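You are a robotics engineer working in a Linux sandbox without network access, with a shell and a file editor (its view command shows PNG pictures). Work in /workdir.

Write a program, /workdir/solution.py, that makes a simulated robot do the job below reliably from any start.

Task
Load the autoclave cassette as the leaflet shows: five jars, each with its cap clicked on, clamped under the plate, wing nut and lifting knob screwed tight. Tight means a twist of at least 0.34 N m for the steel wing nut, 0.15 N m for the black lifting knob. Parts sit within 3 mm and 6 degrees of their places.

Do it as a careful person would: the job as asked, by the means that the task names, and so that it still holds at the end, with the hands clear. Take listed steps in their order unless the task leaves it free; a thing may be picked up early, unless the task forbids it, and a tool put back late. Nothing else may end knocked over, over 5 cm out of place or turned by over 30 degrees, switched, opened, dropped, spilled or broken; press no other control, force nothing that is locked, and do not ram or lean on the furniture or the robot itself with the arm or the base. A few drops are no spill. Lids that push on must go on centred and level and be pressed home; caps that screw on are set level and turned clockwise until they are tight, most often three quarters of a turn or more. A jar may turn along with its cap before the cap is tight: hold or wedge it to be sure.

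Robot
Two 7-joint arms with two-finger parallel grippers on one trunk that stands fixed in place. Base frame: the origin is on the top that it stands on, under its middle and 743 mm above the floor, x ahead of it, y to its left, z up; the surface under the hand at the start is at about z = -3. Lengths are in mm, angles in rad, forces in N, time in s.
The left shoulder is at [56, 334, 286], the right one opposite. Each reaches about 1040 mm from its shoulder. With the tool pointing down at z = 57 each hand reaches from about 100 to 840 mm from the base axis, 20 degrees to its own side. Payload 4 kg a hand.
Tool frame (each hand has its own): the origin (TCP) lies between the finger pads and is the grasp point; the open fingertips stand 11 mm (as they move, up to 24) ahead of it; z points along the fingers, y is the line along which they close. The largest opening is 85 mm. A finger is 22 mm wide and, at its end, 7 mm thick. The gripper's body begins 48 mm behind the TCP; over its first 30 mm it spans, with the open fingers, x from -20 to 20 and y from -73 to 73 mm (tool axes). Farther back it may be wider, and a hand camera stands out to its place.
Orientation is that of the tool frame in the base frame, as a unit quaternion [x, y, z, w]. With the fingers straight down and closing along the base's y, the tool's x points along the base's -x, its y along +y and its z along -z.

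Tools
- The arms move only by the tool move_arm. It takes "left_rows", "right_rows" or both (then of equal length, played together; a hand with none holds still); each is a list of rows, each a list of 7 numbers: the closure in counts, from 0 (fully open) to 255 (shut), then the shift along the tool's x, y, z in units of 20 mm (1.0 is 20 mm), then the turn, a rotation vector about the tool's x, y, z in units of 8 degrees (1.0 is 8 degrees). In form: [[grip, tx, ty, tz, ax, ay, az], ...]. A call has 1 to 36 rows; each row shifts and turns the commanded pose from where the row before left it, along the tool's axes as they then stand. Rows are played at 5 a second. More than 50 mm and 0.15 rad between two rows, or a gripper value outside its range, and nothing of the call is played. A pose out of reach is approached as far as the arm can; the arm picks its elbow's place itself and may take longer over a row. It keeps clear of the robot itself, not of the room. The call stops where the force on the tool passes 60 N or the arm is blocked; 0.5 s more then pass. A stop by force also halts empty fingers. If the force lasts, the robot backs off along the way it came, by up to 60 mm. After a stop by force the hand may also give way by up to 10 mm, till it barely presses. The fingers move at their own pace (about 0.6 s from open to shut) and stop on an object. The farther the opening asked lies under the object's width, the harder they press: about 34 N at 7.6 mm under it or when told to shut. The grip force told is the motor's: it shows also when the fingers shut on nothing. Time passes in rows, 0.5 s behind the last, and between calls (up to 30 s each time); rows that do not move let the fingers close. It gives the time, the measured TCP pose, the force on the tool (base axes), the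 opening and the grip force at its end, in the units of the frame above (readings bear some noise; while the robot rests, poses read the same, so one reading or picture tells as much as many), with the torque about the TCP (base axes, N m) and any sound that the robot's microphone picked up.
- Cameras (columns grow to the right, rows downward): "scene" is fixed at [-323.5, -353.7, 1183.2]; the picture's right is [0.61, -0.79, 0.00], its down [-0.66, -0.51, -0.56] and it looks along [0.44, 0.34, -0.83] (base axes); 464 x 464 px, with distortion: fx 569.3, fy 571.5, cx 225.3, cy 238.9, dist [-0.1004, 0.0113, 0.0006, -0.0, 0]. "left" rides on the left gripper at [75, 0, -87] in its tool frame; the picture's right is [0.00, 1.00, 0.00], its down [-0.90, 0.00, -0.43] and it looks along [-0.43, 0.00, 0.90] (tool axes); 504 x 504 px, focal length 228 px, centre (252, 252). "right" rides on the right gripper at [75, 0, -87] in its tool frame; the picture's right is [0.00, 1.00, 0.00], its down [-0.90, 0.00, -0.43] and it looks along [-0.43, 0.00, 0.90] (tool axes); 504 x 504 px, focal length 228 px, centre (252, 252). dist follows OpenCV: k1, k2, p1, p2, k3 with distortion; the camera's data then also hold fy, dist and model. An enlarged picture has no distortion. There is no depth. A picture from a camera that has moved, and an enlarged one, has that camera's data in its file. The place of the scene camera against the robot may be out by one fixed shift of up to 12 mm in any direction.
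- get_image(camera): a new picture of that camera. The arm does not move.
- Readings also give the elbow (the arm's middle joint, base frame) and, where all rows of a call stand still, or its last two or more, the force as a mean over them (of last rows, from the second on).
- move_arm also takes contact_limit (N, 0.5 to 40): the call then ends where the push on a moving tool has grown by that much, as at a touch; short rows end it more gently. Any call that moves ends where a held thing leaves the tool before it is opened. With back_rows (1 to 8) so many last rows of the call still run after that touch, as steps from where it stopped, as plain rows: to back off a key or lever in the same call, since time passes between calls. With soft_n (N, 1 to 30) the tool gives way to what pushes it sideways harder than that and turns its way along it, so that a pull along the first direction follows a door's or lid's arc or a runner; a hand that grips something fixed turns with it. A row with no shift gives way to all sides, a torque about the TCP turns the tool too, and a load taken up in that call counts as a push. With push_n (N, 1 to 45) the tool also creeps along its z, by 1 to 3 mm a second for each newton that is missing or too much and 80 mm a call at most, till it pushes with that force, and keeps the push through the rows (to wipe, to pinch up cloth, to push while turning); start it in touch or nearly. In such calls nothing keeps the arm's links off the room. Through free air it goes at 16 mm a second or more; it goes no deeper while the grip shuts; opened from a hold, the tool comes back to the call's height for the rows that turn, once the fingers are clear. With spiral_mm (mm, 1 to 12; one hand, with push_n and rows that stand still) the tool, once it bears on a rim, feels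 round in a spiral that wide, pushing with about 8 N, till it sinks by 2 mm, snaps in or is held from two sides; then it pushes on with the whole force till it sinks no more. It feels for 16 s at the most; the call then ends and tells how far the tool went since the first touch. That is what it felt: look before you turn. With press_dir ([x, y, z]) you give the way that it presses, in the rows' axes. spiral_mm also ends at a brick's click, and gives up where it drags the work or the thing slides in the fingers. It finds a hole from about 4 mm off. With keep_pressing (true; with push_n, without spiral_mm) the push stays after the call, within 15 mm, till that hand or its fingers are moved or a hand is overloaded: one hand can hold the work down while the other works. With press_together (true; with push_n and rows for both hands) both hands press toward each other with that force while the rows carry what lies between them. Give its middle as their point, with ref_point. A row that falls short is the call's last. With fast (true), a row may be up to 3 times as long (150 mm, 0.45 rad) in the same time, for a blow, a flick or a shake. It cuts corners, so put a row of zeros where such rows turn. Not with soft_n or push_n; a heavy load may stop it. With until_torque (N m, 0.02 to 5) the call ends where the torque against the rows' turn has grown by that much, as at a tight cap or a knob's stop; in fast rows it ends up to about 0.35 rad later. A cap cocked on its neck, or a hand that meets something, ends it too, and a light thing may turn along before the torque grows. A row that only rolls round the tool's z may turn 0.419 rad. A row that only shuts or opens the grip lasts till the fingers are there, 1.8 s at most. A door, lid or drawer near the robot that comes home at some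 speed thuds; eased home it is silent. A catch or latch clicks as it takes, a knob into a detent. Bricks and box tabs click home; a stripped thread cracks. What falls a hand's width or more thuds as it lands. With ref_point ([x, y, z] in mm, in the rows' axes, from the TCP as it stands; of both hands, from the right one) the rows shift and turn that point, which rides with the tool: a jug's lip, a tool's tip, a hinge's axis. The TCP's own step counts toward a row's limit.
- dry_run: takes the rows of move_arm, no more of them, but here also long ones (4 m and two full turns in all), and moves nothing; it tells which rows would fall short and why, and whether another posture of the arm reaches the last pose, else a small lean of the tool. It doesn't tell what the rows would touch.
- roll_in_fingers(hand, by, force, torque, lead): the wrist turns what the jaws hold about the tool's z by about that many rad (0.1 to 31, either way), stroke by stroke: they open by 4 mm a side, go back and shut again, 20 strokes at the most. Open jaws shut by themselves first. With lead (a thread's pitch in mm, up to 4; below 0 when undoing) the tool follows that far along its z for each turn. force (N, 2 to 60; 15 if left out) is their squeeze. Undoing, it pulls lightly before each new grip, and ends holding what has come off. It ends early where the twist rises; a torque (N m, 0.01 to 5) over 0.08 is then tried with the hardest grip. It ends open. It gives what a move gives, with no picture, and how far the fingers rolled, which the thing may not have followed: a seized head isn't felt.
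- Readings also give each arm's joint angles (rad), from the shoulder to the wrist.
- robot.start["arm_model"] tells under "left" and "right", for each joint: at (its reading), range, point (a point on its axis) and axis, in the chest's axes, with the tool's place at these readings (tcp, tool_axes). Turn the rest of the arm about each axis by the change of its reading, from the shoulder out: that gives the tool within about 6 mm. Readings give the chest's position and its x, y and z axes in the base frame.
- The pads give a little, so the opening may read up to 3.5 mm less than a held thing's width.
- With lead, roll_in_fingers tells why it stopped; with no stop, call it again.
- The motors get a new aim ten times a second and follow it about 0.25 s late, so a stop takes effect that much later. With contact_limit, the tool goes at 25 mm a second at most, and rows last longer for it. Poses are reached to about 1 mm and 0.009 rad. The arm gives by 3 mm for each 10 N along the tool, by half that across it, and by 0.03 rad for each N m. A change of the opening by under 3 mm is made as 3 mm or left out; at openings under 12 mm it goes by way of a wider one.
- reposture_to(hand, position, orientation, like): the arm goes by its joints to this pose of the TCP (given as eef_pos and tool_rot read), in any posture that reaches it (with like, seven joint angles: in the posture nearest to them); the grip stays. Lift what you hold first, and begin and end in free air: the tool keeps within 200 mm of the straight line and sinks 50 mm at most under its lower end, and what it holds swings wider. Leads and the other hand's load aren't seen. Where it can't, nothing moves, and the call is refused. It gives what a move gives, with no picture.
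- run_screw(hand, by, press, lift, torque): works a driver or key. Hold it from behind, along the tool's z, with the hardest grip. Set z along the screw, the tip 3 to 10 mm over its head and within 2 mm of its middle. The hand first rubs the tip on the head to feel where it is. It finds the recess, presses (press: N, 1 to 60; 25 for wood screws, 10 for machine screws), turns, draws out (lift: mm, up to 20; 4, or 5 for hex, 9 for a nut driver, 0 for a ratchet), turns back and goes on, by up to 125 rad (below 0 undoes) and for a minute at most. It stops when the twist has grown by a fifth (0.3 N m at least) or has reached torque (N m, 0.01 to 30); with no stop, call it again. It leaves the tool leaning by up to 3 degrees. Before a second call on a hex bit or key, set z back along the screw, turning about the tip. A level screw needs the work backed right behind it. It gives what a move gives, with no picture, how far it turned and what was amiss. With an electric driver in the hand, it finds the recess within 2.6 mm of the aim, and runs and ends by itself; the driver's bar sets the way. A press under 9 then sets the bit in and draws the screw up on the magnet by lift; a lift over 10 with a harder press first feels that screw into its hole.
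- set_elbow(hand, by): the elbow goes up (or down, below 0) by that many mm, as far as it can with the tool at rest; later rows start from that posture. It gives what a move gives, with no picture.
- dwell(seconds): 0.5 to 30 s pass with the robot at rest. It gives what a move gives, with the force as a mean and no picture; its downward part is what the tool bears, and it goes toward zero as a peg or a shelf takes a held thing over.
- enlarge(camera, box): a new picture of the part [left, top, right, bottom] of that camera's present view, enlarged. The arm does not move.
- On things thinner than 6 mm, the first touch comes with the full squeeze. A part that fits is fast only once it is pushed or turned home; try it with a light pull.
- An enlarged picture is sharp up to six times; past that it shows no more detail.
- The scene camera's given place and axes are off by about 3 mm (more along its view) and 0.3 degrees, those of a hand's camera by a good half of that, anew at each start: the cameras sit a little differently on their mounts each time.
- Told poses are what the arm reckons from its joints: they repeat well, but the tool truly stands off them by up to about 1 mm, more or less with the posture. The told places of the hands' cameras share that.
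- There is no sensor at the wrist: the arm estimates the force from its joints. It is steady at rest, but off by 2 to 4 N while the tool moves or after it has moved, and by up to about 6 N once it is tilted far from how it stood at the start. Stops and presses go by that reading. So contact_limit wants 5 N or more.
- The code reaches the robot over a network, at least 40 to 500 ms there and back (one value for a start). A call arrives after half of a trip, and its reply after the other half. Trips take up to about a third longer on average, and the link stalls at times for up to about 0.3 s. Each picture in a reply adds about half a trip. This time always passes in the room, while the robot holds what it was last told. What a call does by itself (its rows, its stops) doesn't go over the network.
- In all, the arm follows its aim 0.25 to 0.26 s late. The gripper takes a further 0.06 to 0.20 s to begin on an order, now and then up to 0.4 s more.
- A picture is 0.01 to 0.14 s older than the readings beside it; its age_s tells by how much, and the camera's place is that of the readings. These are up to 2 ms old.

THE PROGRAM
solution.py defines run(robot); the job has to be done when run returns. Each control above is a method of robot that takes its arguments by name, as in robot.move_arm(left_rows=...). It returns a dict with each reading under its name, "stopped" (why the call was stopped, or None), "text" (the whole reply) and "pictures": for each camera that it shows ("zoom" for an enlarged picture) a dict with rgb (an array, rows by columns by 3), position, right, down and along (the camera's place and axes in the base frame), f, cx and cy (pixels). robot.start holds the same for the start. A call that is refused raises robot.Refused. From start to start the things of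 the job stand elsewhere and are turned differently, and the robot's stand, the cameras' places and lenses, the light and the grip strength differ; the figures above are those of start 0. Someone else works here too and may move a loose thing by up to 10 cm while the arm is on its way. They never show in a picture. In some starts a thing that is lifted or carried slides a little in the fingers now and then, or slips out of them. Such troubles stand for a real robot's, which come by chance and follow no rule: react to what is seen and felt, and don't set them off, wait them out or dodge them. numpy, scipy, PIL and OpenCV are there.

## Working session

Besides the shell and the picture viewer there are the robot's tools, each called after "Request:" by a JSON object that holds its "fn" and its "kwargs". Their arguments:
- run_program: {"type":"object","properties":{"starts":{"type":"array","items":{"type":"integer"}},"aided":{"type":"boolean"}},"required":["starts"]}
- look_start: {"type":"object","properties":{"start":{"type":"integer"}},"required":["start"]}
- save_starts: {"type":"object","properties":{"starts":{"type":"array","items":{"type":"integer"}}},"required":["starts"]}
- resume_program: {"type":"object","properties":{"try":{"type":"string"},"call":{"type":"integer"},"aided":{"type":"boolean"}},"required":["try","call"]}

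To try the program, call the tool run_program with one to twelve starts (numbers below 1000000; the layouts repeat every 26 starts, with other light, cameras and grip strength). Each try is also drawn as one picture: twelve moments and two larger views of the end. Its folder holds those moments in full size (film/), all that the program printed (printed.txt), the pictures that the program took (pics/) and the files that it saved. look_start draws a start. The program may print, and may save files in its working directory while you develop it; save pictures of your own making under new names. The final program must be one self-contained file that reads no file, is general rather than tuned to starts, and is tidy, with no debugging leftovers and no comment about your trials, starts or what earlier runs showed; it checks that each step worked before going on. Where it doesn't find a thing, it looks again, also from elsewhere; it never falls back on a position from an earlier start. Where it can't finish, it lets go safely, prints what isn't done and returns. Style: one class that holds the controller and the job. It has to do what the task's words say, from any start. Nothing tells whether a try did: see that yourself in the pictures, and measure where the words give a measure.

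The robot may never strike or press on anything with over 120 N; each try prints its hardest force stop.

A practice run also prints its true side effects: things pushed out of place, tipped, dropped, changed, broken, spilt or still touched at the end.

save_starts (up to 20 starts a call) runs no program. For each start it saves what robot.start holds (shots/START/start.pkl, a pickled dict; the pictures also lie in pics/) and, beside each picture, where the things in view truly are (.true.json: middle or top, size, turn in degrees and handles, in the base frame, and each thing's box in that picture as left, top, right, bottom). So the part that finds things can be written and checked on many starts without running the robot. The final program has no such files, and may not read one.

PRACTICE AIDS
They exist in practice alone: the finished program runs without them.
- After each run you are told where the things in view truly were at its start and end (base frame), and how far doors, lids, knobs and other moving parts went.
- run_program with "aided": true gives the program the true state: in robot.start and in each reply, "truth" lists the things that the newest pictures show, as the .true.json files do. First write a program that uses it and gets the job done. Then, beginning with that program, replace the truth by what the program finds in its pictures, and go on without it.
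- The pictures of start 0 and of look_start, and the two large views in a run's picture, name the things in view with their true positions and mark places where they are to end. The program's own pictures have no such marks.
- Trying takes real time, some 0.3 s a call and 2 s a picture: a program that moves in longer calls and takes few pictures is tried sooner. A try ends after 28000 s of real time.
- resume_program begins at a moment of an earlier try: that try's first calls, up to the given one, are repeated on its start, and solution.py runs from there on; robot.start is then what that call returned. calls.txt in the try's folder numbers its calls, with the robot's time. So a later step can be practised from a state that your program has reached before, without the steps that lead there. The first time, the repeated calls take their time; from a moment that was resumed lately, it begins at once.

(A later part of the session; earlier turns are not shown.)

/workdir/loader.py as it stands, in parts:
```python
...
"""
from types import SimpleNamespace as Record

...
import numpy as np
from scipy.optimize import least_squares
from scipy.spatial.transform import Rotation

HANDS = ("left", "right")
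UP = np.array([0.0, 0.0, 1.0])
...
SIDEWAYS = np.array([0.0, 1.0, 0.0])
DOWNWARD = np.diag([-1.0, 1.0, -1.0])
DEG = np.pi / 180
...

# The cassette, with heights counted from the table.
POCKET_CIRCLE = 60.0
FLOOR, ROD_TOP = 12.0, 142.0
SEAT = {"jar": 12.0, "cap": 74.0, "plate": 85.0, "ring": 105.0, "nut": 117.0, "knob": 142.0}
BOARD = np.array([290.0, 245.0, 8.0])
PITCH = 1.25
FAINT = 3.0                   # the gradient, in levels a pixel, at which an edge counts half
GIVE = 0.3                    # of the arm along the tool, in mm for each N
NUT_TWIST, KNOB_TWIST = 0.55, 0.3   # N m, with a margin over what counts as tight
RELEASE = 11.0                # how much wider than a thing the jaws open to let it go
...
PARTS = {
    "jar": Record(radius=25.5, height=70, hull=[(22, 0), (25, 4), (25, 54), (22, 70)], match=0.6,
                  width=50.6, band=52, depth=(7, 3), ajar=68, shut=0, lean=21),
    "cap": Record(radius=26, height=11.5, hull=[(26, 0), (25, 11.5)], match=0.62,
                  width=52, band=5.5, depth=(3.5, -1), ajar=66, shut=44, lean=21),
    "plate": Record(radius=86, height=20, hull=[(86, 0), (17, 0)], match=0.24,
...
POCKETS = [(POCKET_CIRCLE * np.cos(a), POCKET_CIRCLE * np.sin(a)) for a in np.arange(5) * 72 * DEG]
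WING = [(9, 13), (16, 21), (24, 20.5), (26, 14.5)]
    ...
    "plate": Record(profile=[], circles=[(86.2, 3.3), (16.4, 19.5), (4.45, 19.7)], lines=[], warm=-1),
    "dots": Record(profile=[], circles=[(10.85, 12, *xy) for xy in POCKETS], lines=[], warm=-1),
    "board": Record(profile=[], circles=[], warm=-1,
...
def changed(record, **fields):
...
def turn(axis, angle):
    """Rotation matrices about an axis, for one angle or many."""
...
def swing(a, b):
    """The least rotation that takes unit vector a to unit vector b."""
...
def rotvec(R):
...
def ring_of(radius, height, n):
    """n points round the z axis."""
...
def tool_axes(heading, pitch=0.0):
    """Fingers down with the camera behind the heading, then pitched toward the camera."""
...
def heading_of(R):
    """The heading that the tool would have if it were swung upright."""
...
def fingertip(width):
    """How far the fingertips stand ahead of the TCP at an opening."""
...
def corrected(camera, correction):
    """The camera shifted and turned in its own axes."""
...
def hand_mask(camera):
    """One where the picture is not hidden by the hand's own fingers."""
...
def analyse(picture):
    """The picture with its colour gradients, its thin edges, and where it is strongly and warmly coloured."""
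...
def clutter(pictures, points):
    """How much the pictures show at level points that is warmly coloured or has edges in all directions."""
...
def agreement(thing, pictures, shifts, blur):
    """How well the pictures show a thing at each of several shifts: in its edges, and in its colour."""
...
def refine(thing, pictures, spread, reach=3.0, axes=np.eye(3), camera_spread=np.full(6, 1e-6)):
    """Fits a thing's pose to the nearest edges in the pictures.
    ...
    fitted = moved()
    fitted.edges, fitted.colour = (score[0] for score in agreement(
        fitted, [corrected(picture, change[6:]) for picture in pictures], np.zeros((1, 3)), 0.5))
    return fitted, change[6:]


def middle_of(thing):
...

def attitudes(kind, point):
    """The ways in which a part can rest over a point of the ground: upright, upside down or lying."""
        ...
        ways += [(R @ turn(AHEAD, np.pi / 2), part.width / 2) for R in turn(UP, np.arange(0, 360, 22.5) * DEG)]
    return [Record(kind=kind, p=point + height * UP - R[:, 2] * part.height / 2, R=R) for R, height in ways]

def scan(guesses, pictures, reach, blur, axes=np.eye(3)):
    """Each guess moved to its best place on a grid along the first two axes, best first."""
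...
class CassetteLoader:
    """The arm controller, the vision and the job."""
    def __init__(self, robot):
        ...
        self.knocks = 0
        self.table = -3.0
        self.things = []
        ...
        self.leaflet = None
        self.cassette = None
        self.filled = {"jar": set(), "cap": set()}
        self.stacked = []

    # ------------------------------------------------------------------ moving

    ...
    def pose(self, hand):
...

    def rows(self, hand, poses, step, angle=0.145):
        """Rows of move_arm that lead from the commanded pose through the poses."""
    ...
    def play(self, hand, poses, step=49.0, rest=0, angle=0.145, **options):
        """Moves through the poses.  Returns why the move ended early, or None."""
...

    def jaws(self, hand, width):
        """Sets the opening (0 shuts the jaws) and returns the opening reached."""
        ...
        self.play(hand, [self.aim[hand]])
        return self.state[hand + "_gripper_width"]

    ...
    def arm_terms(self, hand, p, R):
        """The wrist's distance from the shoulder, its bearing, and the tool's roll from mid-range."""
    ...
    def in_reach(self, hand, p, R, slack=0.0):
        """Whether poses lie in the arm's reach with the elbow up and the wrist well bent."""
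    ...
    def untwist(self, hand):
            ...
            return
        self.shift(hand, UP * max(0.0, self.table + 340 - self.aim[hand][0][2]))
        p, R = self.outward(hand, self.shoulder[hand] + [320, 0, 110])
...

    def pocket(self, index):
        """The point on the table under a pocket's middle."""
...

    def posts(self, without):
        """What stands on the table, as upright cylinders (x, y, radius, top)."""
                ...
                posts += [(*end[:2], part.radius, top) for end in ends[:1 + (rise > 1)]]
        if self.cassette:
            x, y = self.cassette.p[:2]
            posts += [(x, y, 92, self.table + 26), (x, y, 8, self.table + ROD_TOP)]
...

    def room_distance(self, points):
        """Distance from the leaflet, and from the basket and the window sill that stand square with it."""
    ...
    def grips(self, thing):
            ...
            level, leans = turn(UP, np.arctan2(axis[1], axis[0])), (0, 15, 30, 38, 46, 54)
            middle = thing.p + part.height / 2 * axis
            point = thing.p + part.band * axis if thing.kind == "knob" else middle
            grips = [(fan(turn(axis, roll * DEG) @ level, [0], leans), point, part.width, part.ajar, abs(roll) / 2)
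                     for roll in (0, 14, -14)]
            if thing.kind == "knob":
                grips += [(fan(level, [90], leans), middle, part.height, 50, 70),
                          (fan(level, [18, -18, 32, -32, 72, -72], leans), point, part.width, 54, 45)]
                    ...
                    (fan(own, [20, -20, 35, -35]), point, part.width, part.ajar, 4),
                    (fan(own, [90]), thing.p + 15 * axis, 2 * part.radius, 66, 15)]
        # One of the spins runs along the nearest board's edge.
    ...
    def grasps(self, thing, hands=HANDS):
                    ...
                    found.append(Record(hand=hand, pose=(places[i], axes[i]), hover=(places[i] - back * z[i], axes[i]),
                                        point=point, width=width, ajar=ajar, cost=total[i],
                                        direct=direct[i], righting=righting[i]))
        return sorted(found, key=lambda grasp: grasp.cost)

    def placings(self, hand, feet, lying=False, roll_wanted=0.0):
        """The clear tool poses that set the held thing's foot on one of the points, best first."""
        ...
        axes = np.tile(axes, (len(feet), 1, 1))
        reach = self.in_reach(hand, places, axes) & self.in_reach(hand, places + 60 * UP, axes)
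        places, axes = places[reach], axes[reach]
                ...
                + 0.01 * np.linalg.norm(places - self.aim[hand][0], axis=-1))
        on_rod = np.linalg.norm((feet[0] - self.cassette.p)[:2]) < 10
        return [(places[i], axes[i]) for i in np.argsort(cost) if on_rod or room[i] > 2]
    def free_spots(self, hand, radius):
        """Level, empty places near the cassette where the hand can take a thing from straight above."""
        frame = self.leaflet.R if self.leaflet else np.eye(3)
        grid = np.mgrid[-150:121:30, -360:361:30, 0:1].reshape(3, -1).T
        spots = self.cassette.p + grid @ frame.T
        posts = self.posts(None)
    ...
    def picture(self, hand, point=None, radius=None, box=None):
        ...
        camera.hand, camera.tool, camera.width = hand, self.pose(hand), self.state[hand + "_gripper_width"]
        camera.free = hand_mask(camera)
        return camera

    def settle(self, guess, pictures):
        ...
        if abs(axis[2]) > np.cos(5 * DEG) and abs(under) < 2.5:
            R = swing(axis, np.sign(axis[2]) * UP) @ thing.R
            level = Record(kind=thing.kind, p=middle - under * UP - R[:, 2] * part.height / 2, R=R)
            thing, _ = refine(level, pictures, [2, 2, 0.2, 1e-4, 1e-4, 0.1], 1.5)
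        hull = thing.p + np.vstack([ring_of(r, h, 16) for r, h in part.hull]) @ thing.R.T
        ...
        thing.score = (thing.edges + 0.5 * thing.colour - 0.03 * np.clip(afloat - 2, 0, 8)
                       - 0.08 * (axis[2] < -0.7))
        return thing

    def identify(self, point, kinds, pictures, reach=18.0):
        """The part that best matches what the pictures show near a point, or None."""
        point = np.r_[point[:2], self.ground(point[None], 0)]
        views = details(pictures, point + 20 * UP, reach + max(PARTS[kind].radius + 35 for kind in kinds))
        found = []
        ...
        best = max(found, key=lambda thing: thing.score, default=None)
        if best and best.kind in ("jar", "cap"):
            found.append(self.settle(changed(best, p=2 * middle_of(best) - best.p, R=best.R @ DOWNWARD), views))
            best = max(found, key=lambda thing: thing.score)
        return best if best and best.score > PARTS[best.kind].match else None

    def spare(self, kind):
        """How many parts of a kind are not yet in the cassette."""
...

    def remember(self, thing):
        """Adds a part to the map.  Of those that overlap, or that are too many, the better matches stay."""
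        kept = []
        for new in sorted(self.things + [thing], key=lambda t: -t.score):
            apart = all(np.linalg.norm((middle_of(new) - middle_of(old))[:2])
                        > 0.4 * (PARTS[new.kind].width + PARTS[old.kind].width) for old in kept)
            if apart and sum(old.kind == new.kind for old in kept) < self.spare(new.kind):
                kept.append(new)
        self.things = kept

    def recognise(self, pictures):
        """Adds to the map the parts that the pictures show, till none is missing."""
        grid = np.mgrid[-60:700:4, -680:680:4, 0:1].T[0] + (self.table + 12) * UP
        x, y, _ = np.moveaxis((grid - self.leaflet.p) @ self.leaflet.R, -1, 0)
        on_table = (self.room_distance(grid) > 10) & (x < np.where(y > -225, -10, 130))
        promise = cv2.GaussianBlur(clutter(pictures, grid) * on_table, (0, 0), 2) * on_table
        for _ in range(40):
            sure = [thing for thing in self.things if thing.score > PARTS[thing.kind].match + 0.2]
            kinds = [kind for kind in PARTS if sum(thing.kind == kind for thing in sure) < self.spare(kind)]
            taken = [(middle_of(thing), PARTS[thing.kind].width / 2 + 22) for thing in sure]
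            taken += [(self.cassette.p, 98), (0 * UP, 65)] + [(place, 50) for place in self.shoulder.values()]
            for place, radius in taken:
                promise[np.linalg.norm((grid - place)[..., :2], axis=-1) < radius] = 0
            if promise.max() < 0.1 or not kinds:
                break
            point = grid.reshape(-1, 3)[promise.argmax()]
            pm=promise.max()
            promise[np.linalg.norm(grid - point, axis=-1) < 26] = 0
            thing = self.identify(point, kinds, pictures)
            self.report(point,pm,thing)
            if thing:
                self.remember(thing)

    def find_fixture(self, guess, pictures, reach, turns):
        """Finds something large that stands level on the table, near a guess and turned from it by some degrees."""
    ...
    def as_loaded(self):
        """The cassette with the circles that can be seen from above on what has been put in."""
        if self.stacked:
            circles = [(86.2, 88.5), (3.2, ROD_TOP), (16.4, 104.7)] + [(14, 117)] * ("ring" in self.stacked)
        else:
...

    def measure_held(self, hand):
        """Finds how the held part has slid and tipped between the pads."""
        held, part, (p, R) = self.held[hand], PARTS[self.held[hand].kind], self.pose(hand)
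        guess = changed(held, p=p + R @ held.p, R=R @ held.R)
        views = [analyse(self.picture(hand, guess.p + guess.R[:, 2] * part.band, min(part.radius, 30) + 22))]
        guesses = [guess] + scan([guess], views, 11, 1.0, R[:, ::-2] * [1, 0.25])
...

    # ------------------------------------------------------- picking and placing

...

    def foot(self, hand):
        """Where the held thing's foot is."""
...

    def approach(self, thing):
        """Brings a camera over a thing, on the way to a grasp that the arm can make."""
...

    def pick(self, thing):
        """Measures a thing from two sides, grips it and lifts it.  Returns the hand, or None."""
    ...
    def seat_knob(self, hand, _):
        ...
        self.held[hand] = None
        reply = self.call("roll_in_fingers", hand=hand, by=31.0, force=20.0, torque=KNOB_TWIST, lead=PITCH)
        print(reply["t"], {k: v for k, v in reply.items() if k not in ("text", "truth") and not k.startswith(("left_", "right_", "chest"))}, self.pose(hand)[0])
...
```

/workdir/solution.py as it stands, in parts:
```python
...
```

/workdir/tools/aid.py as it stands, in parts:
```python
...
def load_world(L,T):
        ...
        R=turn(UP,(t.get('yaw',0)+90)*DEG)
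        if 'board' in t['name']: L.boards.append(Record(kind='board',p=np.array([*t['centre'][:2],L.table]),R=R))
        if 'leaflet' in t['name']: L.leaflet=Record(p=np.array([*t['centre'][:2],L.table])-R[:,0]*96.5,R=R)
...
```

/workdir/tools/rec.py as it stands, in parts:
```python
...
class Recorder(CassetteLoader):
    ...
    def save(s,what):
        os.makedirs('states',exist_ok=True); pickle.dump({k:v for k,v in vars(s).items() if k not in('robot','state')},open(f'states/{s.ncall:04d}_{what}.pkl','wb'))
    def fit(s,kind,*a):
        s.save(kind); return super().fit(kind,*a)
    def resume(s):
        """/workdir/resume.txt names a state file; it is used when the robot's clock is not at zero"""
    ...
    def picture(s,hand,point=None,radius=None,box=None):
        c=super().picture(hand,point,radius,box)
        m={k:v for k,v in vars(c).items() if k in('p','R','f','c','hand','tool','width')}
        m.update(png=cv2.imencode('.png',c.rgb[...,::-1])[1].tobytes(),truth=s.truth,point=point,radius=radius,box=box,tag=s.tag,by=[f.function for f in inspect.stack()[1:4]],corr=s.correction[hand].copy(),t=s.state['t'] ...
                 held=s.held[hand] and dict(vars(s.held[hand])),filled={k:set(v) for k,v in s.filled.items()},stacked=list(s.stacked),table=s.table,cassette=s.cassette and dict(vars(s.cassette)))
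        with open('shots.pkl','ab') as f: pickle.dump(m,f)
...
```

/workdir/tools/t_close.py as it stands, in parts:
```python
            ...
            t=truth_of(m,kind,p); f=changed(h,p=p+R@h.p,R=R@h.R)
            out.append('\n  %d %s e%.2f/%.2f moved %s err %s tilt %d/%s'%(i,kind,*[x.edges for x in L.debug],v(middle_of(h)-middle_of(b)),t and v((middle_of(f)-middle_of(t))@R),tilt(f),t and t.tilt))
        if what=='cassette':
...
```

```bash
cd /workdir && python3 - <<'EOF'
s=open('loader.py').read()
def rep(a,b):
    global s
    assert s.count(a)>=1,a
    s=s.replace(a,b)
rep('''        if best and best.kind in ("jar", "cap"):
            found.append(self.settle(changed(best, p=2 * middle_of(best) - best.p, R=best.R @ DOWNWARD), views))
            best = max(found, key=lambda thing: thing.score)
''','''        if best and best.kind in ("jar", "cap", "ring") and best.score > 0.45:
            # It may lean on a board's edge, and it looks much the same the other way up.
            tips = [np.eye(3), *turn(ring_of(1, 0, 5), (7 if best.kind == "jar" else 14) * DEG)]
            for flip in (np.eye(3), DOWNWARD)[:1 + (best.kind != "ring")]:
                guesses = [posed(best.kind, middle_of(best), best.R @ tip @ flip) for tip in tips]
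                found += [self.settle(guess, views) for guess in scan(guesses, views, 6, 1.2)[:3]]
            best = max(found, key=lambda thing: thing.score)
''')
rep('''def attitudes(kind, point):''','''def posed(kind, middle, R):
    return Record(kind=kind, p=middle - R[:, 2] * PARTS[kind].height / 2, R=R)


def attitudes(kind, point):''')
rep('[Record(kind=kind, p=point + height * UP - R[:, 2] * part.height / 2, R=R) for R, height in ways]','[posed(kind, point + height * UP, R) for R, height in ways]')
rep('''            R = swing(axis, np.sign(axis[2]) * UP) @ thing.R
            level = Record(kind=thing.kind, p=middle - under * UP - R[:, 2] * part.height / 2, R=R)
''','''            level = posed(thing.kind, middle - under * UP, swing(axis, np.sign(axis[2]) * UP) @ thing.R)
''')
open('loader.py','w').write(s)
EOF
cd tools; python3 t_close.py pick 021_start33 & python3 t_close.py pick 021_start43 > /tmp/o; wait; cat /tmp/o; python3 t_view.py 4 380 021_start43:68,74,95 021_start33:47,48,53,54,66
```

```text
021_start33 j j j j j j j j 
  [47/1 jar true0 got 0 s1.21 rival0.87 err8.1] 
  [48/2 jar true0 got 2 s0.89 rival0.72 err3.8] 
  [53/1 jar true0 got 15 s1.03 rival0.85 err9.1] j j j 
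  [65/1 jar true91 got 99 s0.88 rival0.76 err6.1] 
  [66/2 jar true91 got 90 s0.81 rival0.60 err4.3] 
  [69/1 jar true180 got 173 s1.03 rival0.62 err3.8] 
  [74/1 jar true180 got 180 s0.82 rival0.79 err1.9] j 
  [78/1 jar true90 got 94 s0.96 rival0.72 err3.5] 
  [83/1 jar true90 got 93 s0.98 rival0.73 err3.0] j j j j j 
  [96/1 cap true9 got 15 s1.33 rival0.95 err3.1] c c c c c 
  [112/1 cap true0 got 5 s1.24 rival0.85 err1.8] 
  [113/2 cap true0 got 6 s1.24 rival0.94 err0.5] c c c c p p r r n n k k k k 
  [149/1 knob true180 got None] k k k k k k k k k k
021_start43 j j j j j j j j 
  [47/1 jar true0 got 0 s1.06 rival0.98 err1.1] j c c 
  [57/1 cap true0 got 5 s1.35 rival0.88 err1.0] c 
  [62/1 cap true11 got 15 s1.31 rival0.95 err1.4] c c c 
  [73/1 cap true13 got 9 s0.96 rival0.85 err1.4] c 
  [81/1 cap true0 got 7 s1.34 rival0.92 err1.8] c 
  [86/1 cap true180 got 171 s1.25 rival1.19 err2.4] c 
  [90/1 cap true169 got 157 s1.24 rival1.23 err4.2] 
  [91/2 cap true169 got 22 s1.28 rival1.25 err6.8] 
  [94/1 cap true168 got 167 s0.88 rival0.84 err2.3] 
  [95/2 cap true168 got 165 s0.96 rival0.81 err2.8] 
  [100/1 cap true168 got 161 s1.23 rival1.00 err2.9] c
```

View /workdir/out/m1.png

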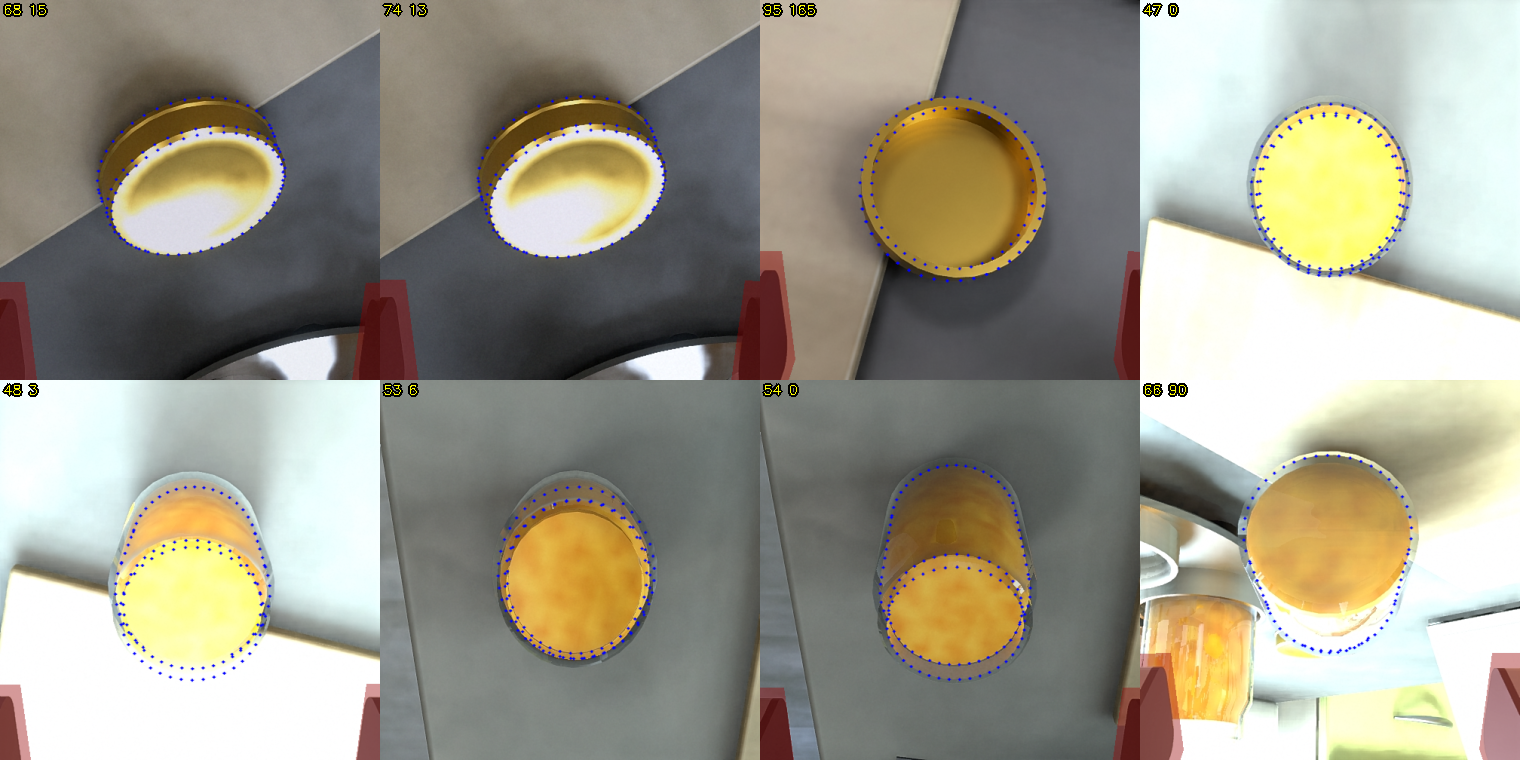

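```bash
cd /workdir && python3 - <<'EOF'
s=open('loader.py').read()
def rep(a,b):
    global s
    assert s.count(a)>=1,a
    s=s.replace(a,b)
rep('''    fitted.edges, fitted.colour = (score[0] for score in agreement(
        fitted, [corrected(picture, change[6:]) for picture in pictures], np.zeros((1, 3)), 0.5))
''','''    cameras = [corrected(picture, change[6:]) for picture in pictures]
    fitted.edges, fitted.colour = np.mean([agreement(fitted, cameras, np.zeros((1, 3)), blur) for blur in (0.2, 0.5)], (0, 2))
''')
rep('''                       - 0.08 * (axis[2] < -0.7))''','''                       - 0.08 * (axis[2] < -0.7) - 0.25 * abs(axis[2]) * np.hypot(*axis[:2]))''')
open('loader.py','w').write(s)
EOF
cd tools; python3 - <<'EOF'
from t_fix import *
for run in RUNS:
    S=read(rundir(run)); seen={}
    for i,m in enumerate(S):
        for t in m.truth:
            if any(w in t['name'] for w in('board','leaflet')) and 'centre' in t: seen.setdefault((t['name'][-11:],*t['centre'],t['yaw'],*t['size']),i)
    print(run,seen)
S=read(rundir('021_start33')); print(S[47].point)
EOF
python3 t_close.py pick 021_start33 & python3 t_close.py pick 021_start43 > /tmp/o; wait; cat /tmp/o
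```

```text
019_start28 {('parts board', 355.0, -214.0, 0.0, -88.0, 245.0, 290.0, 8.0): 0, ('e jar board', 333.0, 315.0, 0.0, -88.0, 245.0, 290.0, 8.0): 24}
021_start30 {('parts board', 400.0, -243.0, -3.0, -76.0, 245.0, 290.0, 8.0): 0, ('e jar board', 287.0, 305.0, -3.0, -77.0, 245.0, 290.0, 8.0): 13, ('tte leaflet', 562.0, 403.0, 125.0, -77.0, 420.0, 193.0, 265.0): 14, ('e jar board', 283.0, 302.0, -3.0, -77.0, 245.0, 290.0, 8.0): 82, ('e jar board', 274.0, 304.0, -3.0, -76.0, 245.0, 290.0, 8.0): 84, ('parts board', 401.0, -243.0, -3.0, -76.0, 245.0, 290.0, 8.0): 102}
021_start33 {('parts board', 420.0, -328.0, 4.0, -80.0, 245.0, 290.0, 8.0): 0, ('e jar board', 325.0, 193.0, 4.0, -80.0, 245.0, 290.0, 8.0): 13, ('tte leaflet', 603.0, 279.0, 132.0, -80.0, 420.0, 193.0, 265.0): 18, ('r lid board', 227.0, 256.0, -161.0, -80.0, 245.0, 220.0, 8.0): 164}
021_start38 {('parts board', 371.0, -152.0, 1.0, -85.0, 245.0, 290.0, 8.0): 0, ('e jar board', 327.0, 376.0, 1.0, -85.0, 245.0, 290.0, 8.0): 13, ('tte leaflet', 603.0, 430.0, 130.0, -84.0, 420.0, 193.0, 265.0): 41}
021_start43 {('parts board', 306.0, -173.0, -3.0, -98.0, 245.0, 290.0, 8.0): 0, ('e jar board', 386.0, 375.0, -3.0, -95.0, 245.0, 290.0, 8.0): 27, ('e jar board', 389.0, 370.0, -3.0, -93.0, 245.0, 290.0, 8.0): 81, ('e jar board', 395.0, 365.0, -3.0, -93.0, 245.0, 290.0, 8.0): 92, ('e jar board', 399.0, 360.0, -3.0, -93.0, 245.0, 290.0, 8.0): 100}
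[218. 326.  35.]
021_start33 j j j j j j j j 
  [47/1 jar true0 got 6 s1.02 rival0.71 err9.3] 
  [48/2 jar true0 got 2 s0.75 rival0.56 err3.8] 
  [53/1 jar true0 got 15 s0.85 rival0.75 err9.1] j j j 
  [65/1 jar true91 got 99 s0.73 rival0.58 err6.1] 
  [66/2 jar true91 got 90 s0.70 rival0.44 err4.3] 
  [69/1 jar true180 got 173 s0.98 rival0.49 err2.9] 
  [74/1 jar true180 got 180 s0.71 rival0.67 err2.0] j 
  [78/1 jar true90 got 94 s0.89 rival0.68 err3.5] 
  [83/1 jar true90 got 93 s0.91 rival0.71 err3.0] j j j j j c c c c c c 
  [112/1 cap true0 got 5 s1.19 rival0.68 err1.8] c c c c c p p r r n n k k k k 
  [149/1 knob true180 got None] k k k k k k k k k k
021_start43 j j j j j j j j j j c c 
  [57/1 cap true0 got 5 s1.26 rival0.76 err1.0] c 
  [62/1 cap true11 got 15 s1.21 rival0.82 err1.4] c c c 
  [73/1 cap true13 got 9 s0.73 rival0.70 err1.4] c 
  [81/1 cap true0 got 5 s1.21 rival0.80 err1.6] c 
  [86/1 cap true180 got 174 s1.09 rival0.98 err2.0] c 
  [90/1 cap true169 got 173 s1.06 rival0.99 err1.7] 
  [91/2 cap true169 got 169 s1.08 rival1.03 err1.5] 
  [94/1 cap true168 got 167 s0.72 rival0.69 err2.3] 
  [95/2 cap true168 got 165 s0.73 rival0.60 err2.8] 
  [100/1 cap true168 got 173 s1.00 rival0.75 err0.8] c
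```

```bash
cd /workdir/tools; sed -i "s/if 'board' in t\['name'\]: L.boards/if 'board' in t['name'] and 'lid' not in t['name']: L.boards/" aid.py
(python3 t_close.py held 021_start33 021_start43 | cut -c1-90 ) & python3 t_close.py held 021_start30 > /tmp/o; wait; cat /tmp/o
```

```text
021_start33 
  29 jar e0.72/0.71 moved 0.4,-0.5,0.3 err -0.5,-0.7,-0.1 tilt 0/0 
  34 jar e0.75/0.75 moved -0.7,-0.4,0.3 err -0.3,-0.3,-0.5 tilt 0/0 
  39 jar e0.68/0.68 moved -0.2,-0.1,0.5 err 0.6,-0.3,0.1 tilt 0/0 
  44 jar e0.45/0.46 moved 0.9,0.1,0.7 err -0.9,0.8,0.6 tilt 0/0 
  55 jar e0.71/0.70 moved 0.5,-0.2,1.7 err -0.3,-1.0,-0.1 tilt 0/0 
  57 jar e0.32/0.46 moved 2.3,-0.1,4.4 err 0.1,-1.1,-1.6 tilt 1/3 
  67 jar e0.23/0.24 moved -0.2,0.1,-3.1 err -0.1,-0.2,-3.0 tilt 94/90 
  76 jar e0.19/0.24 moved 2.4,-0.1,11.8 err 1.3,0.1,11.9 tilt 87/180 
  85 jar e0.68/0.69 moved 0.1,-0.2,0.6 err 0.2,-1.1,-0.5 tilt 90/90 
  89 jar e0.73/0.72 moved 0.2,-0.3,-0.1 err -0.0,-1.0,-0.1 tilt 90/90 
  93 jar e0.74/0.75 moved -1.0,-0.3,-0.4 err -0.5,-0.5,-1.0 tilt 0/0 
  98 cap e0.55/0.55 moved -0.0,-0.1,-1.4 err -0.5,-0.2,-0.8 tilt 7/15 
  100 cap e0.57/0.54 moved -0.0,-0.1,-1.1 err 0.1,-0.5,-1.5 tilt 6/14 
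  104 cap e0.80/0.79 moved -0.4,-0.4,-0.7 err 0.6,-0.7,-0.9 tilt 0/0 
  109 cap e0.82/0.81 moved 0.2,-0.2,-0.4 err -0.5,-0.4,-0.5 tilt 1/0 
  114 cap e0.74/0.73 moved -0.5,-0.4,-0.4 err -0.6,-0.8,0.0 tilt 1/0 
  119 cap e0.76/0.77 moved -0.5,-0.4,-1.7 err -0.1,-0.7,-0.4 tilt 1/0 
  124 cap e0.73/0.73 moved -0.1,-0.3,-0.6 err -1.0,-0.4,0.4 tilt 1/0 
  129 plate e0.46/0.46 moved 0.2,-0.2,1.4 err -0.9,0.4,0.9 tilt 0/0 
  134 ring e0.58/0.59 moved -0.1,-0.1,1.7 err -0.2,-0.3,0.6 tilt 0/0 
  139 nut e0.59/0.59 moved 0.1,-0.1,0.7 err -1.5,0.6,0.7 tilt 0/0 
  143 knob e0.58/0.57 moved -0.7,0.0,0.0 err -0.8,0.4,-1.0 tilt 90/90 
  147 knob e0.74/0.68 moved -0.2,-0.1,0.3 err -0.6,-0.8,-0.8 tilt 91/90 
  162 knob e0.11/0.20 moved -2.9,0.0,7.3 err -2.6,0.2,6.9 tilt 93/180 
  166 knob e0.19/0.15 moved 0.0,0.0,0.0 err 0.3,0.3,-0.8 tilt 90/180 
  170 knob e0.66/0.71 moved -2.2,-0.2,-0.0 err -1.5,-0.1,-0.5 tilt 90/90 
  174 knob e0.80/0.59 moved -0.3,-0.2,0.5 err -0.2,-0.4,0.3 tilt 0/0
021_start43 
  29 jar e0.78/0.79 moved -0.2,0.0,0.5 err -0.0,0.2,0.3 tilt 0/0 
  34 jar e0.72/0.73 moved -0.1,0.3,6.7 err -0.8,-0.3,-0.7 tilt 0/1 
  39 jar e0.73/0.72 moved 0.1,-0.0,2.7 err 0.2,-0.6,-0.6 tilt 0/0 
  44 jar e0.72/0.72 moved 0.4,-0.0,0.7 err -0.1,-0.1,0.4 tilt 0/0 
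  49 jar e0.81/0.80 moved 0.4,-0.2,0.7 err 0.2,-0.2,0.6 tilt 0/0 
  54 cap e0.81/0.81 moved 0.0,-0.2,0.5 err 0.1,0.2,0.3 tilt 1/0 
  59 cap e0.74/0.79 moved 0.8,-0.2,0.8 err 0.3,0.4,-0.1 tilt 0/0 
  64 cap e0.77/0.76 moved -0.5,-0.2,-0.6 err -0.5,0.4,0.3 tilt 0/1 
  75 cap e0.21/0.22 moved -0.5,-0.1,0.6 err -0.8,-1.1,2.4 tilt 1/30 
  83 cap e0.82/0.75 moved -0.3,-0.1,0.2 err -0.1,-0.4,-0.1 tilt 0/0 
  88 cap e0.26/0.26 moved 0.3,-0.1,1.6 err 0.3,-0.0,1.3 tilt 91/180 
  92 cap e-0.01/0.09 moved 0.0,0.0,0.0 err -0.8,0.6,0.3 tilt 90/168
021_start30 
  29 jar e0.81/0.80 moved -0.9,-0.0,0.2 err -0.7,0.8,0.0 tilt 0/0 
  34 jar e0.77/0.77 moved -0.2,0.4,0.4 err -0.2,0.6,0.2 tilt 0/0 
  39 jar e0.75/0.75 moved 0.3,0.2,0.1 err -0.6,0.5,0.5 tilt 0/0 
  44 jar e0.73/0.73 moved -0.2,0.0,0.0 err -0.4,0.0,-0.2 tilt 0/0 
  49 jar e0.62/0.62 moved -0.3,0.1,0.2 err -0.2,0.1,-0.5 tilt 0/0 
  53 jar e0.77/0.77 moved 0.2,0.4,0.3 err 0.3,0.5,0.4 tilt 0/0 
  58 cap e0.83/0.82 moved 0.2,0.0,0.7 err -0.0,0.0,-0.3 tilt 1/0 
  63 cap e0.82/0.78 moved -0.2,0.2,-0.1 err 1.0,0.5,-0.7 tilt 0/0 
  68 cap e0.80/0.79 moved 0.4,0.1,0.2 err -0.0,-0.2,0.5 tilt 1/0 
  73 cap e0.79/0.78 moved -0.1,-0.0,-0.2 err 0.1,0.8,-0.5 tilt 0/0 
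  84 cap e0.18/0.20 moved 0.0,0.0,0.0 err 4.3,-1.4,-0.7 tilt 13/16 
  88 cap e0.86/0.84 moved -0.5,-0.1,0.3 err -0.2,0.7,-0.2 tilt 0/0 
  93 plate e0.50/0.48 moved 0.1,0.1,0.8 err -0.4,0.3,-0.4 tilt 1/0 
  98 ring e0.64/0.66 moved -0.4,0.1,0.8 err -0.3,0.5,1.0 tilt 1/0 
  103 nut e0.57/0.56 moved -0.1,0.3,-0.1 err -0.0,0.0,0.5 tilt 0/1 
  107 knob e0.39/0.39 moved -0.3,0.1,0.0 err -0.8,-1.0,-1.3 tilt 91/90 
  111 knob e0.76/0.62 moved -0.5,0.1,0.7 err -0.8,-1.0,-0.1 tilt 1/0
```

```bash
cd /workdir/tools; python3 t_close.py cassette 021_start33 021_start43 & python3 t_close.py cassette 021_start30 019_start28 > /tmp/o2; wait; cat /tmp/o2
```

```text
021_start33 j 0.81/0.81 0.4,0.7; j 0.74/0.74 0.3,0.6; j 0.65/0.65 0.6,0.3; j 0.60/0.60 0.9,-0.4; j 0.62/0.62 0.3,1.0; j 0.62/0.61 -0.1,1.2; c 0.56/0.55 0.3,0.7; c 0.59/0.59 0.7,0.4; c 0.57/0.57 0.8,0.4; c 0.47/0.45 0.8,0.1; c 0.63/0.59 0.8,0.0; c 0.55/0.55 0.8,0.1; p 0.49/0.42 1.1,-1.0; r 0.54/0.09 0.0,0.6; n 0.54/0.09 0.9,0.4; k 0.58/0.08 0.3,0.2;
021_start43 j 0.83/0.83 -0.3,0.1; j 0.69/0.50 -0.5,0.0; j 0.62/0.61 0.1,0.0; j 0.64/0.36 0.0,-0.2; j 0.56/0.55 0.4,-0.1; c 0.59/0.59 0.8,0.7; c 0.58/0.41 -0.2,1.1; c 0.51/0.47 0.0,0.5; c 0.49/0.40 -0.4,0.3; c 0.64/0.63 -0.2,0.6;
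021_start30 j 0.82/0.38 -0.6,-0.7; j 0.71/0.56 -0.5,-0.4; j 0.61/0.49 0.1,-0.3; j 0.60/0.60 0.5,0.0; j 0.68/0.34 -0.3,-0.6; c 0.62/0.61 0.7,-0.5; c 0.53/0.50 0.1,-0.6; c 0.62/0.61 1.0,-0.4; c 0.48/0.46 0.6,0.2; c 0.67/0.60 -0.4,-0.3; p 0.46/0.31 -0.7,-0.3; r 0.61/0.11 0.5,-0.5; n 0.59/0.06 1.3,-0.6; k 0.49/0.13 0.3,0.4;
019_start28 j 0.83/0.83 0.1,-0.3; j 0.76/0.77 0.1,-0.1; j 0.69/0.69 0.5,-0.1; j 0.72/0.39 0.0,-0.4; j 0.63/0.57 0.2,-0.0; c 0.56/0.53 0.1,0.1; c 0.58/0.54 -0.1,0.2; c 0.61/0.52 -0.1,0.0; c 0.61/0.48 -0.1,0.0; c 0.61/0.57 -0.1,0.3; c 0.50/0.34 -0.2,-0.6; c 0.52/0.32 -0.3,-0.9; c 0.46/0.34 -0.4,-0.8; c 0.49/0.33 -0.3,-0.6; c 0.50/0.33 -0.4,-0.6;
```

```bash
cd /workdir; for r in 021_start30 021_start33; do grep -h -E "^nut|knob at|caught|rolled" runs/$r/log.txt | cut -c1-520 | tail -n 16; done; grep -h "^press" runs/021*/log.txt runs/020*/log.txt | head -12; tail -n 4 runs/021_start30/stops.txt | cut -c1-300
```

```text
nut 11 20 [0.18 0.08] 0.16 17.9
nut 12 20 [0.06 0.13] 0.12 17.6
nut 12 20 [0.37 0.27] 0.35 16.6
nut 12 20 [0.51 0.27] 0.42 17.3
nut 12 16 [0.63 0.64] 0.67 17.3
nut 12 8 [0.21 0.11] 0.19 17.6
nut 12 8 [0.4  0.24] 0.35 17.6
nut 12 20 [0.41 0.14] 0.3 17.3
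nut 12 20 [0.28 0.15] 0.25 17.3
nut 12 20 [0.43 0.44] 0.46 17.3
nut 12 11 [0.54 0.55] 0.57 17.3
nut 12 8 [0.84 0.67] 0.78 17.6
knob at 142.61102802286433
knob at 142.20799199764897 [3.6, 1.0, 1.8]
caught at 142.2079864791342
826.8 {'stopped': None, 't': 826.8, 'fingers rolled': 15.359, 'strokes': 6, 'pictures': {}} [334.1  74.3 175.8]
nut 11 20 [0.   0.06] -0.02 17.9
nut 11 20 [0.08 0.13] 0.05 17.9
nut 11 20 [0.04 0.07] 0.0 17.9
nut 11 20 [0.04 0.13] 0.03 17.9
nut 12 20 [0.17 0.24] 0.15 17.9
nut 12 20 [0.19 0.23] 0.16 17.9
nut 12 20 [0.43 0.33] 0.33 17.9
nut 12 20 [0.62 0.59] 0.55 17.9
nut 12 8 [0.38 0.52] 0.4 17.6
nut 12 8 [0.3  0.42] 0.31 16.8
nut 12 19 [0.75 0.75] 0.7 16.8
nut 12 8 [0.86 0.97] 0.87 16.8
knob at 141.39890538450513
knob at 140.69948738735602 [0.7, 0.2, 2.7]
caught at 140.69920633897908
1232.5 {'stopped': None, 't': 1232.5, 'fingers rolled': 14.661, 'strokes': 6, 'pictures': {}} [371.9 -52.9 179.2]
press 27.0 [314.1 -64.7  97.7] [-2.7, 5.9, 27.7] []
press 38.0 [313.7 -64.2  96.8] [-3.4, 8.0, 38.3] ['snap']
press 27.0 [ 364.4 -112.4   97.6] [-4.0, 6.2, 26.9] ['snap']
press 27.0 [427.1 -79.   98.5] [-2.3, 5.0, 27.6] []
press 38.0 [426.8 -78.8  97.5] [-5.9, 7.3, 34.4] ['snap']
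press 27.0 [413.7  -9.1  96.7] [-4.1, 5.3, 27.2] ['snap']
press 27.0 [344.1  -1.4 101.3] [-0.5, 2.7, 28.2] []
press 38.0 [344.2  -1.2  99.9] [-4.0, 7.9, 38.4] ['snap']
press 27.0 [278.1  98.2  90.7] [-6.4, -6.3, 28.2] []
press 38.0 [277.9  97.9  86.1] [-5.5, -7.1, 36.3] ['snap']
press 27.0 [304.9  31.9  90.2] [-2.8, -3.7, 25.7] ['snap']
press 27.0 [391.5 105.9  90.6] [-2.1, 1.1, 27.6] ['snap']
  t731 l ['follow', 'travel', 'approach'] [237.5, -147.2, 136.2] [1.2, 0.6, 1.8]   ['left hand out of reach, approached as far as the arm can']
  t751 l ['lower', 'sink', 'seat_knob'] [333.7, 73.9, 177.4] [2.4, -1.9, 0.2] stopped in row 7 (left hand):   
  t754 l ['roll', 'seat_knob', 'fit'] [334.0, 74.4, 177.0] [3.6, 1.0, 1.8]   ['left hand out of reach, approached as far as the arm can']
  t756 l ['lower', 'caught', 'seat_knob'] [334.0, 74.4, 177.0] [1.9, 1.9, 0.7] stopped in row 5 (left hand):   
```

```bash
cd /workdir && cp loader.py /tmp/loader_v2.py && python3 - <<'EOF'
s=open('loader.py').read()
def rep(a,b):
    global s
    assert s.count(a)>=1,a
    s=s.replace(a,b)
def between(a,b,new):
    global s
    i=s.index(a); j=s.index(b,i) if b else len(s); s=s[:i]+new+s[j:]
rep('from scipy.optimize import least_squares\n','')
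rep('"nut": 117.0, "knob": 142.0}','"nut": 125.0, "knob": 142.0}\nTOP = {"jar": 82.0, "cap": 85.0, "plate": 105.0, "ring": 117.0, "nut": 146.0, "knob": 176.0}')
rep('''# The cassette, with''','''# The table is surveyed from this height, over these places, in whole pictures and enlarged parts.
SURVEY_HEIGHT = 335.0
SURVEY = {"right": [(450, -60), (250, -110), (370, -290), (260, -390)], "left": [(290, 130), (460, 330), (270, 540)]}
QUARTERS = [[20, 20, 280, 280], [224, 20, 484, 280], [122, 124, 382, 384]]

# The cassette, with''')
rep('''    "dots": Record(''','''    "rod": Record(profile=[(4, 120), (4, 141), (3, 142)], circles=[(3, 142)], lines=[], warm=-1),
    "dots": Record(''')
between('        self.cassette = None\n','    # ------------------------------------------------------------------ moving','''        self.cassette = Record(p=np.array([340.0, 0.0, self.table]), R=np.eye(3))  # where the search for it begins
        self.filled = {kind: set() for kind in PARTS}
        self.lost_at = None
        self.phantoms = []
        self.searches = 0

''')
rep('self.table = -3.0','self.table = 0.0')
rep('''    def rows(self, hand''','''    def nearer_hand(self, point):
        return min(HANDS, key=lambda hand: np.linalg.norm(point - self.shoulder[hand]) + 200 * self.parked[hand])

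    def rows(self, hand''')
rep('''    def jaws(self''','''    def rise(self, hand, height):
        """Lifts the hand straight up to a height over the table."""
        self.shift(hand, UP * max(1.0, self.table + height - self.aim[hand][0][2]), step=25, rest=2)

    def jaws(self''')
rep("self.shift(hand, UP * max(0.0, self.table + 340 - self.aim[hand][0][2]))","self.rise(hand, SURVEY_HEIGHT)")
between('    def pocket(self','    def posts(self','''    def seat(self, kind, index):
        """Where a part's foot rests in the cassette; the nut's and the knob's before they are screwed down."""
        aside = POCKETS[index] if kind in ("jar", "cap") else (0, 0)
        return self.cassette.p + self.cassette.R @ (*aside, SEAT[kind])

    def free_seats(self, kind):
        return [index for index in range(5 if kind in ("jar", "cap") else 1) if index not in self.filled[kind]]

    def seat_under(self, thing):
        """The free seat that a part sits on, or None."""
        return next((index for index in self.free_seats(thing.kind) if thing.R[2, 2] > np.cos(7 * DEG)
                     and np.linalg.norm(thing.p - self.seat(thing.kind, index)) < 4.5), None)

    def tiers(self):
        """The cassette and its load, as upright cylinders (x, y, radius, top)."""
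        tiers = [(*self.cassette.p[:2], 92, self.table + 24)]
        tiers += [(*self.cassette.p[:2], 86, self.table + 88.5) for _ in self.filled["plate"]]
        for kind, part in PARTS.items():
            radius = part.width / 2 if kind == "plate" else part.radius
            tiers += [(*self.seat(kind, index)[:2], radius, self.table + TOP[kind]) for index in self.filled[kind]]
        return tiers

''')
between('        if self.cassette:\n','    def room_distance','''        return np.array(posts + self.tiers() + [(*self.cassette.p[:2], 7, self.table + ROD_TOP)], float)

    def ground(self, points, margin=1.5):
        """The height of the table, a board or the cassette under points."""
        height = np.full(points.shape[:-1], self.table)
        for board in self.boards:
            local = np.abs((points - board.p) @ board.R)[..., :2]
            height[(local < BOARD[:2] / 2 + margin).all(-1)] = self.table + BOARD[2]
        for x, y, radius, top in self.tiers():
            height[(np.hypot(points[..., 0] - x, points[..., 1] - y) < radius + margin) & (height < top)] = top
        return height

''')
rep('''            middle = thing.p + part.height / 2 * axis
            point = thing.p + part.band * axis if thing.kind == "knob" else middle
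            grips = [(fan(turn(axis, roll * DEG) @ level, [0], leans), point, part.width, part.ajar, abs(roll) / 2)
''','''            point = thing.p + {"knob": part.band, "nut": WING[-1][1]}.get(thing.kind, part.height / 2) * axis
            width, ajar = (2 * part.radius, 66) if thing.kind == "nut" else (part.width, part.ajar)
            grips = [(fan(turn(axis, roll * DEG) @ level, [0], leans), point, width, ajar, abs(roll) / 2)
''')
rep("leans), middle, part.height, 50, 70)","leans), middle_of(thing), part.height, 50, 70)")
rep('''        point = thing.p + part.band * axis
        if thing.kind == "nut":''','''        point = middle_of(thing) + (part.band - part.height / 2) * (own[:, 2] if thing.kind == "jar" else axis)
        if thing.kind == "nut":''')
rep("thing.p + 15 * axis, 2","thing.p + WING[-1][1] * axis, 2")
rep('''cost=total[i],
                                        direct=direct[i], righting=righting[i]))''','''cost=total[i], direct=direct[i]))''')
between('    def placings(self','        reach = self.in_reach(hand, places, axes) & self.in_reach(hand, places + 60','''    def placings(self, hand, points, tilt=0.0, roll_wanted=0.0):
        """The clear tool poses that set the held part on one of the points with its axis at a tilt, best first."""
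        held, part = self.held[hand], PARTS[self.held[hand].kind]
        hinge = np.cross(UP, held.R[:, 2]) + 1e-6 * SIDEWAYS
        up = DOWNWARD @ turn(hinge / np.linalg.norm(hinge), tilt) @ held.R[:, 2]
        axes = turn(UP, np.arange(0, 360, 6 if len(points) == 1 else 15) * DEG) @ swing(up, UP) @ DOWNWARD
        lift = max(r * np.sin(tilt) + (part.height / 2 - h) * np.cos(tilt) for r, h in part.hull)
        places = (np.array(points)[:, None] + lift * UP - axes @ middle_of(held)).reshape(-1, 3)
        axes = np.tile(axes, (len(points), 1, 1))
''')
rep("np.linalg.norm((feet[0] - self","np.linalg.norm((points[0] - self")
rep('''        frame = self.leaflet.R if self.leaflet else np.eye(3)
''','')
rep("grid @ frame.T","grid @ self.leaflet.R.T")
between('    def identify(self','        views = details','''    def identify(self, point, kinds, pictures, reach=18.0):
        """The part that best matches what the pictures show on the ground near a point, or None."""
''')
between('    def spare(self','    def remember(self','''    def missing(self, margin=-1.0):
        """The kinds of which the map holds too few, counting only parts that match by a margin."""
        known = [thing.kind for thing in self.things if thing.score > PARTS[thing.kind].match + margin]
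        return [kind for kind in PARTS if known.count(kind) < len(self.free_seats(kind))]

''')
between('    def remember(self','    def find_fixture','''    def remember(self, thing):
        """Adds a part to the map.  Of those that overlap, or that are too many, the better matches stay."""
        if thing is None or any(np.linalg.norm(middle_of(thing) - self.seat(kind, index) - UP * part.height / 2) < 11
                                for kind, part in PARTS.items() if kind == thing.kind for index in self.filled[kind]):
            return
        thing.score -= 0.1 * sum(np.linalg.norm(thing.p - place) < 20 for place in self.phantoms)
        kept = []
        for new in sorted(self.things + [thing], key=lambda t: -t.score):
            apart = all(np.linalg.norm((middle_of(new) - middle_of(old))[:2])
                        > 0.4 * (PARTS[new.kind].width + PARTS[old.kind].width) for old in kept)
            if apart and sum(old.kind == new.kind for old in kept) < len(self.free_seats(new.kind)):
                kept.append(new)
        self.things = kept

    def recognise(self, pictures):
        """Adds to the map the parts that the pictures show on the table, till none is missing."""
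        grid = np.mgrid[-100:760:4, -700:700:4, 0:1].T[0] + (self.table + 12) * UP
        x, y, _ = np.moveaxis((grid - self.leaflet.p) @ self.leaflet.R, -1, 0)
        on_table = (self.room_distance(grid) > 10) & (x < np.where(y > -225, -10, 160))
        promise = cv2.GaussianBlur(clutter(pictures, grid) * on_table, (0, 0), 2) * on_table
        for _ in range(45):
            taken = [(middle_of(thing), PARTS[thing.kind].width / 2 + 22) for thing in self.things
                     if thing.score > PARTS[thing.kind].match + SURE]
            taken += [(self.cassette.p, 98), (0 * UP, 65)] + [(place, 50) for place in self.shoulder.values()]
            for place, radius in taken:
                promise[np.linalg.norm((grid - place)[..., :2], axis=-1) < radius] = 0
            if promise.max() < 0.08 or not self.missing(SURE):
                break
            point = grid.reshape(-1, 3)[promise.argmax()]
            promise[np.linalg.norm(grid - point, axis=-1) < 26] = 0
            self.remember(self.identify(self.grounded(point), self.missing(SURE), pictures))

''')
rep('''    def room_distance''','''    def grounded(self, point):
        return np.r_[point[:2], self.ground(point[None], 0)]

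    def room_distance''')
rep('''GIVE = 0.3''','''SURE = 0.15                   # by how much a score must pass a part's least one to end the search for it
GIVE = 0.3''')
rep('''        if self.stacked:
            circles = [(86.2, 88.5), (3.2, ROD_TOP), (16.4, 104.7)] + [(14, 117)] * ("ring" in self.stacked)''','''        if self.filled["plate"]:
            circles = [(86.2, 88.5), (3.2, ROD_TOP), (16.4, 104.7)] + [(14, 117) for _ in self.filled["ring"]]''')
between('    def measure_held(self','    # ------------------------------------------------------- picking','''    def find_cassette(self, hand):
        """Looks for the cassette from high above."""
        away = self.outward(hand, self.cassette.p)[1]
        for offset in ((0, 0), (-140, 0), (60, 120), (60, -120)):
            place = self.cassette.p + away[:, :2] @ offset + SURVEY_HEIGHT * UP
            if self.travel(hand, self.outward(hand, place)):
                found = self.find_fixture(self.as_loaded(), [self.picture(hand)], 190, range(-35, 36, 5))
                if found.edges > 0.3:
                    self.cassette = Record(p=np.r_[found.p[:2], self.table], R=found.R)
                    return
        raise RuntimeError("the cassette is not in sight")

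    def calibrate(self, hand):
        """Finds a hand camera's true place from the dots in the pockets, and the table's height by touch."""
        for _ in range(3):
            dots, views = changed(self.cassette, kind="dots"), []
            for height, roll in ((300, -80), (190, -80), (300, 80), (190, 80)):
                if self.travel(hand, self.outward(hand, dots.p + height * UP, roll * DEG)):
                    views.append(analyse(self.picture(hand, dots.p + FLOOR * UP, 105)))
            singly = [refine(scan([dots], [view], 14, 2)[0], [view], [4, 4, 9, 1e-4, 1e-4, 0.05])[0] for view in views]
            if len(views) > 2:
                dots, correction = refine(changed(singly[0], p=np.mean([one.p for one in singly], 0)), views,
                                          [9, 9, 9, 0.002, 0.002, 0.1], 6, camera_spread=[2.5] * 3 + [0.005] * 3)
                top = dots.p + (ROD_TOP + fingertip(0)) * UP
                self.opening[hand] = 0
                if (dots.edges > 0.55 and not self.play(hand, [(top + 10 * UP, self.aim[hand][1])], 8, rest=5)
                        and self.lower(hand, top - 10 * UP, force=6.0, step=1.5)):
                    self.table = self.pose(hand)[0][2] - fingertip(0) - ROD_TOP
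                    correction[:3] += (self.table - dots.p[2]) * UP @ views[0].R
                    self.correction[hand] = correction
                    self.cassette = Record(p=np.r_[dots.p[:2], self.table], R=swing(dots.R[:, 2], UP) @ dots.R)
                    self.rise(hand, 230)
                    return
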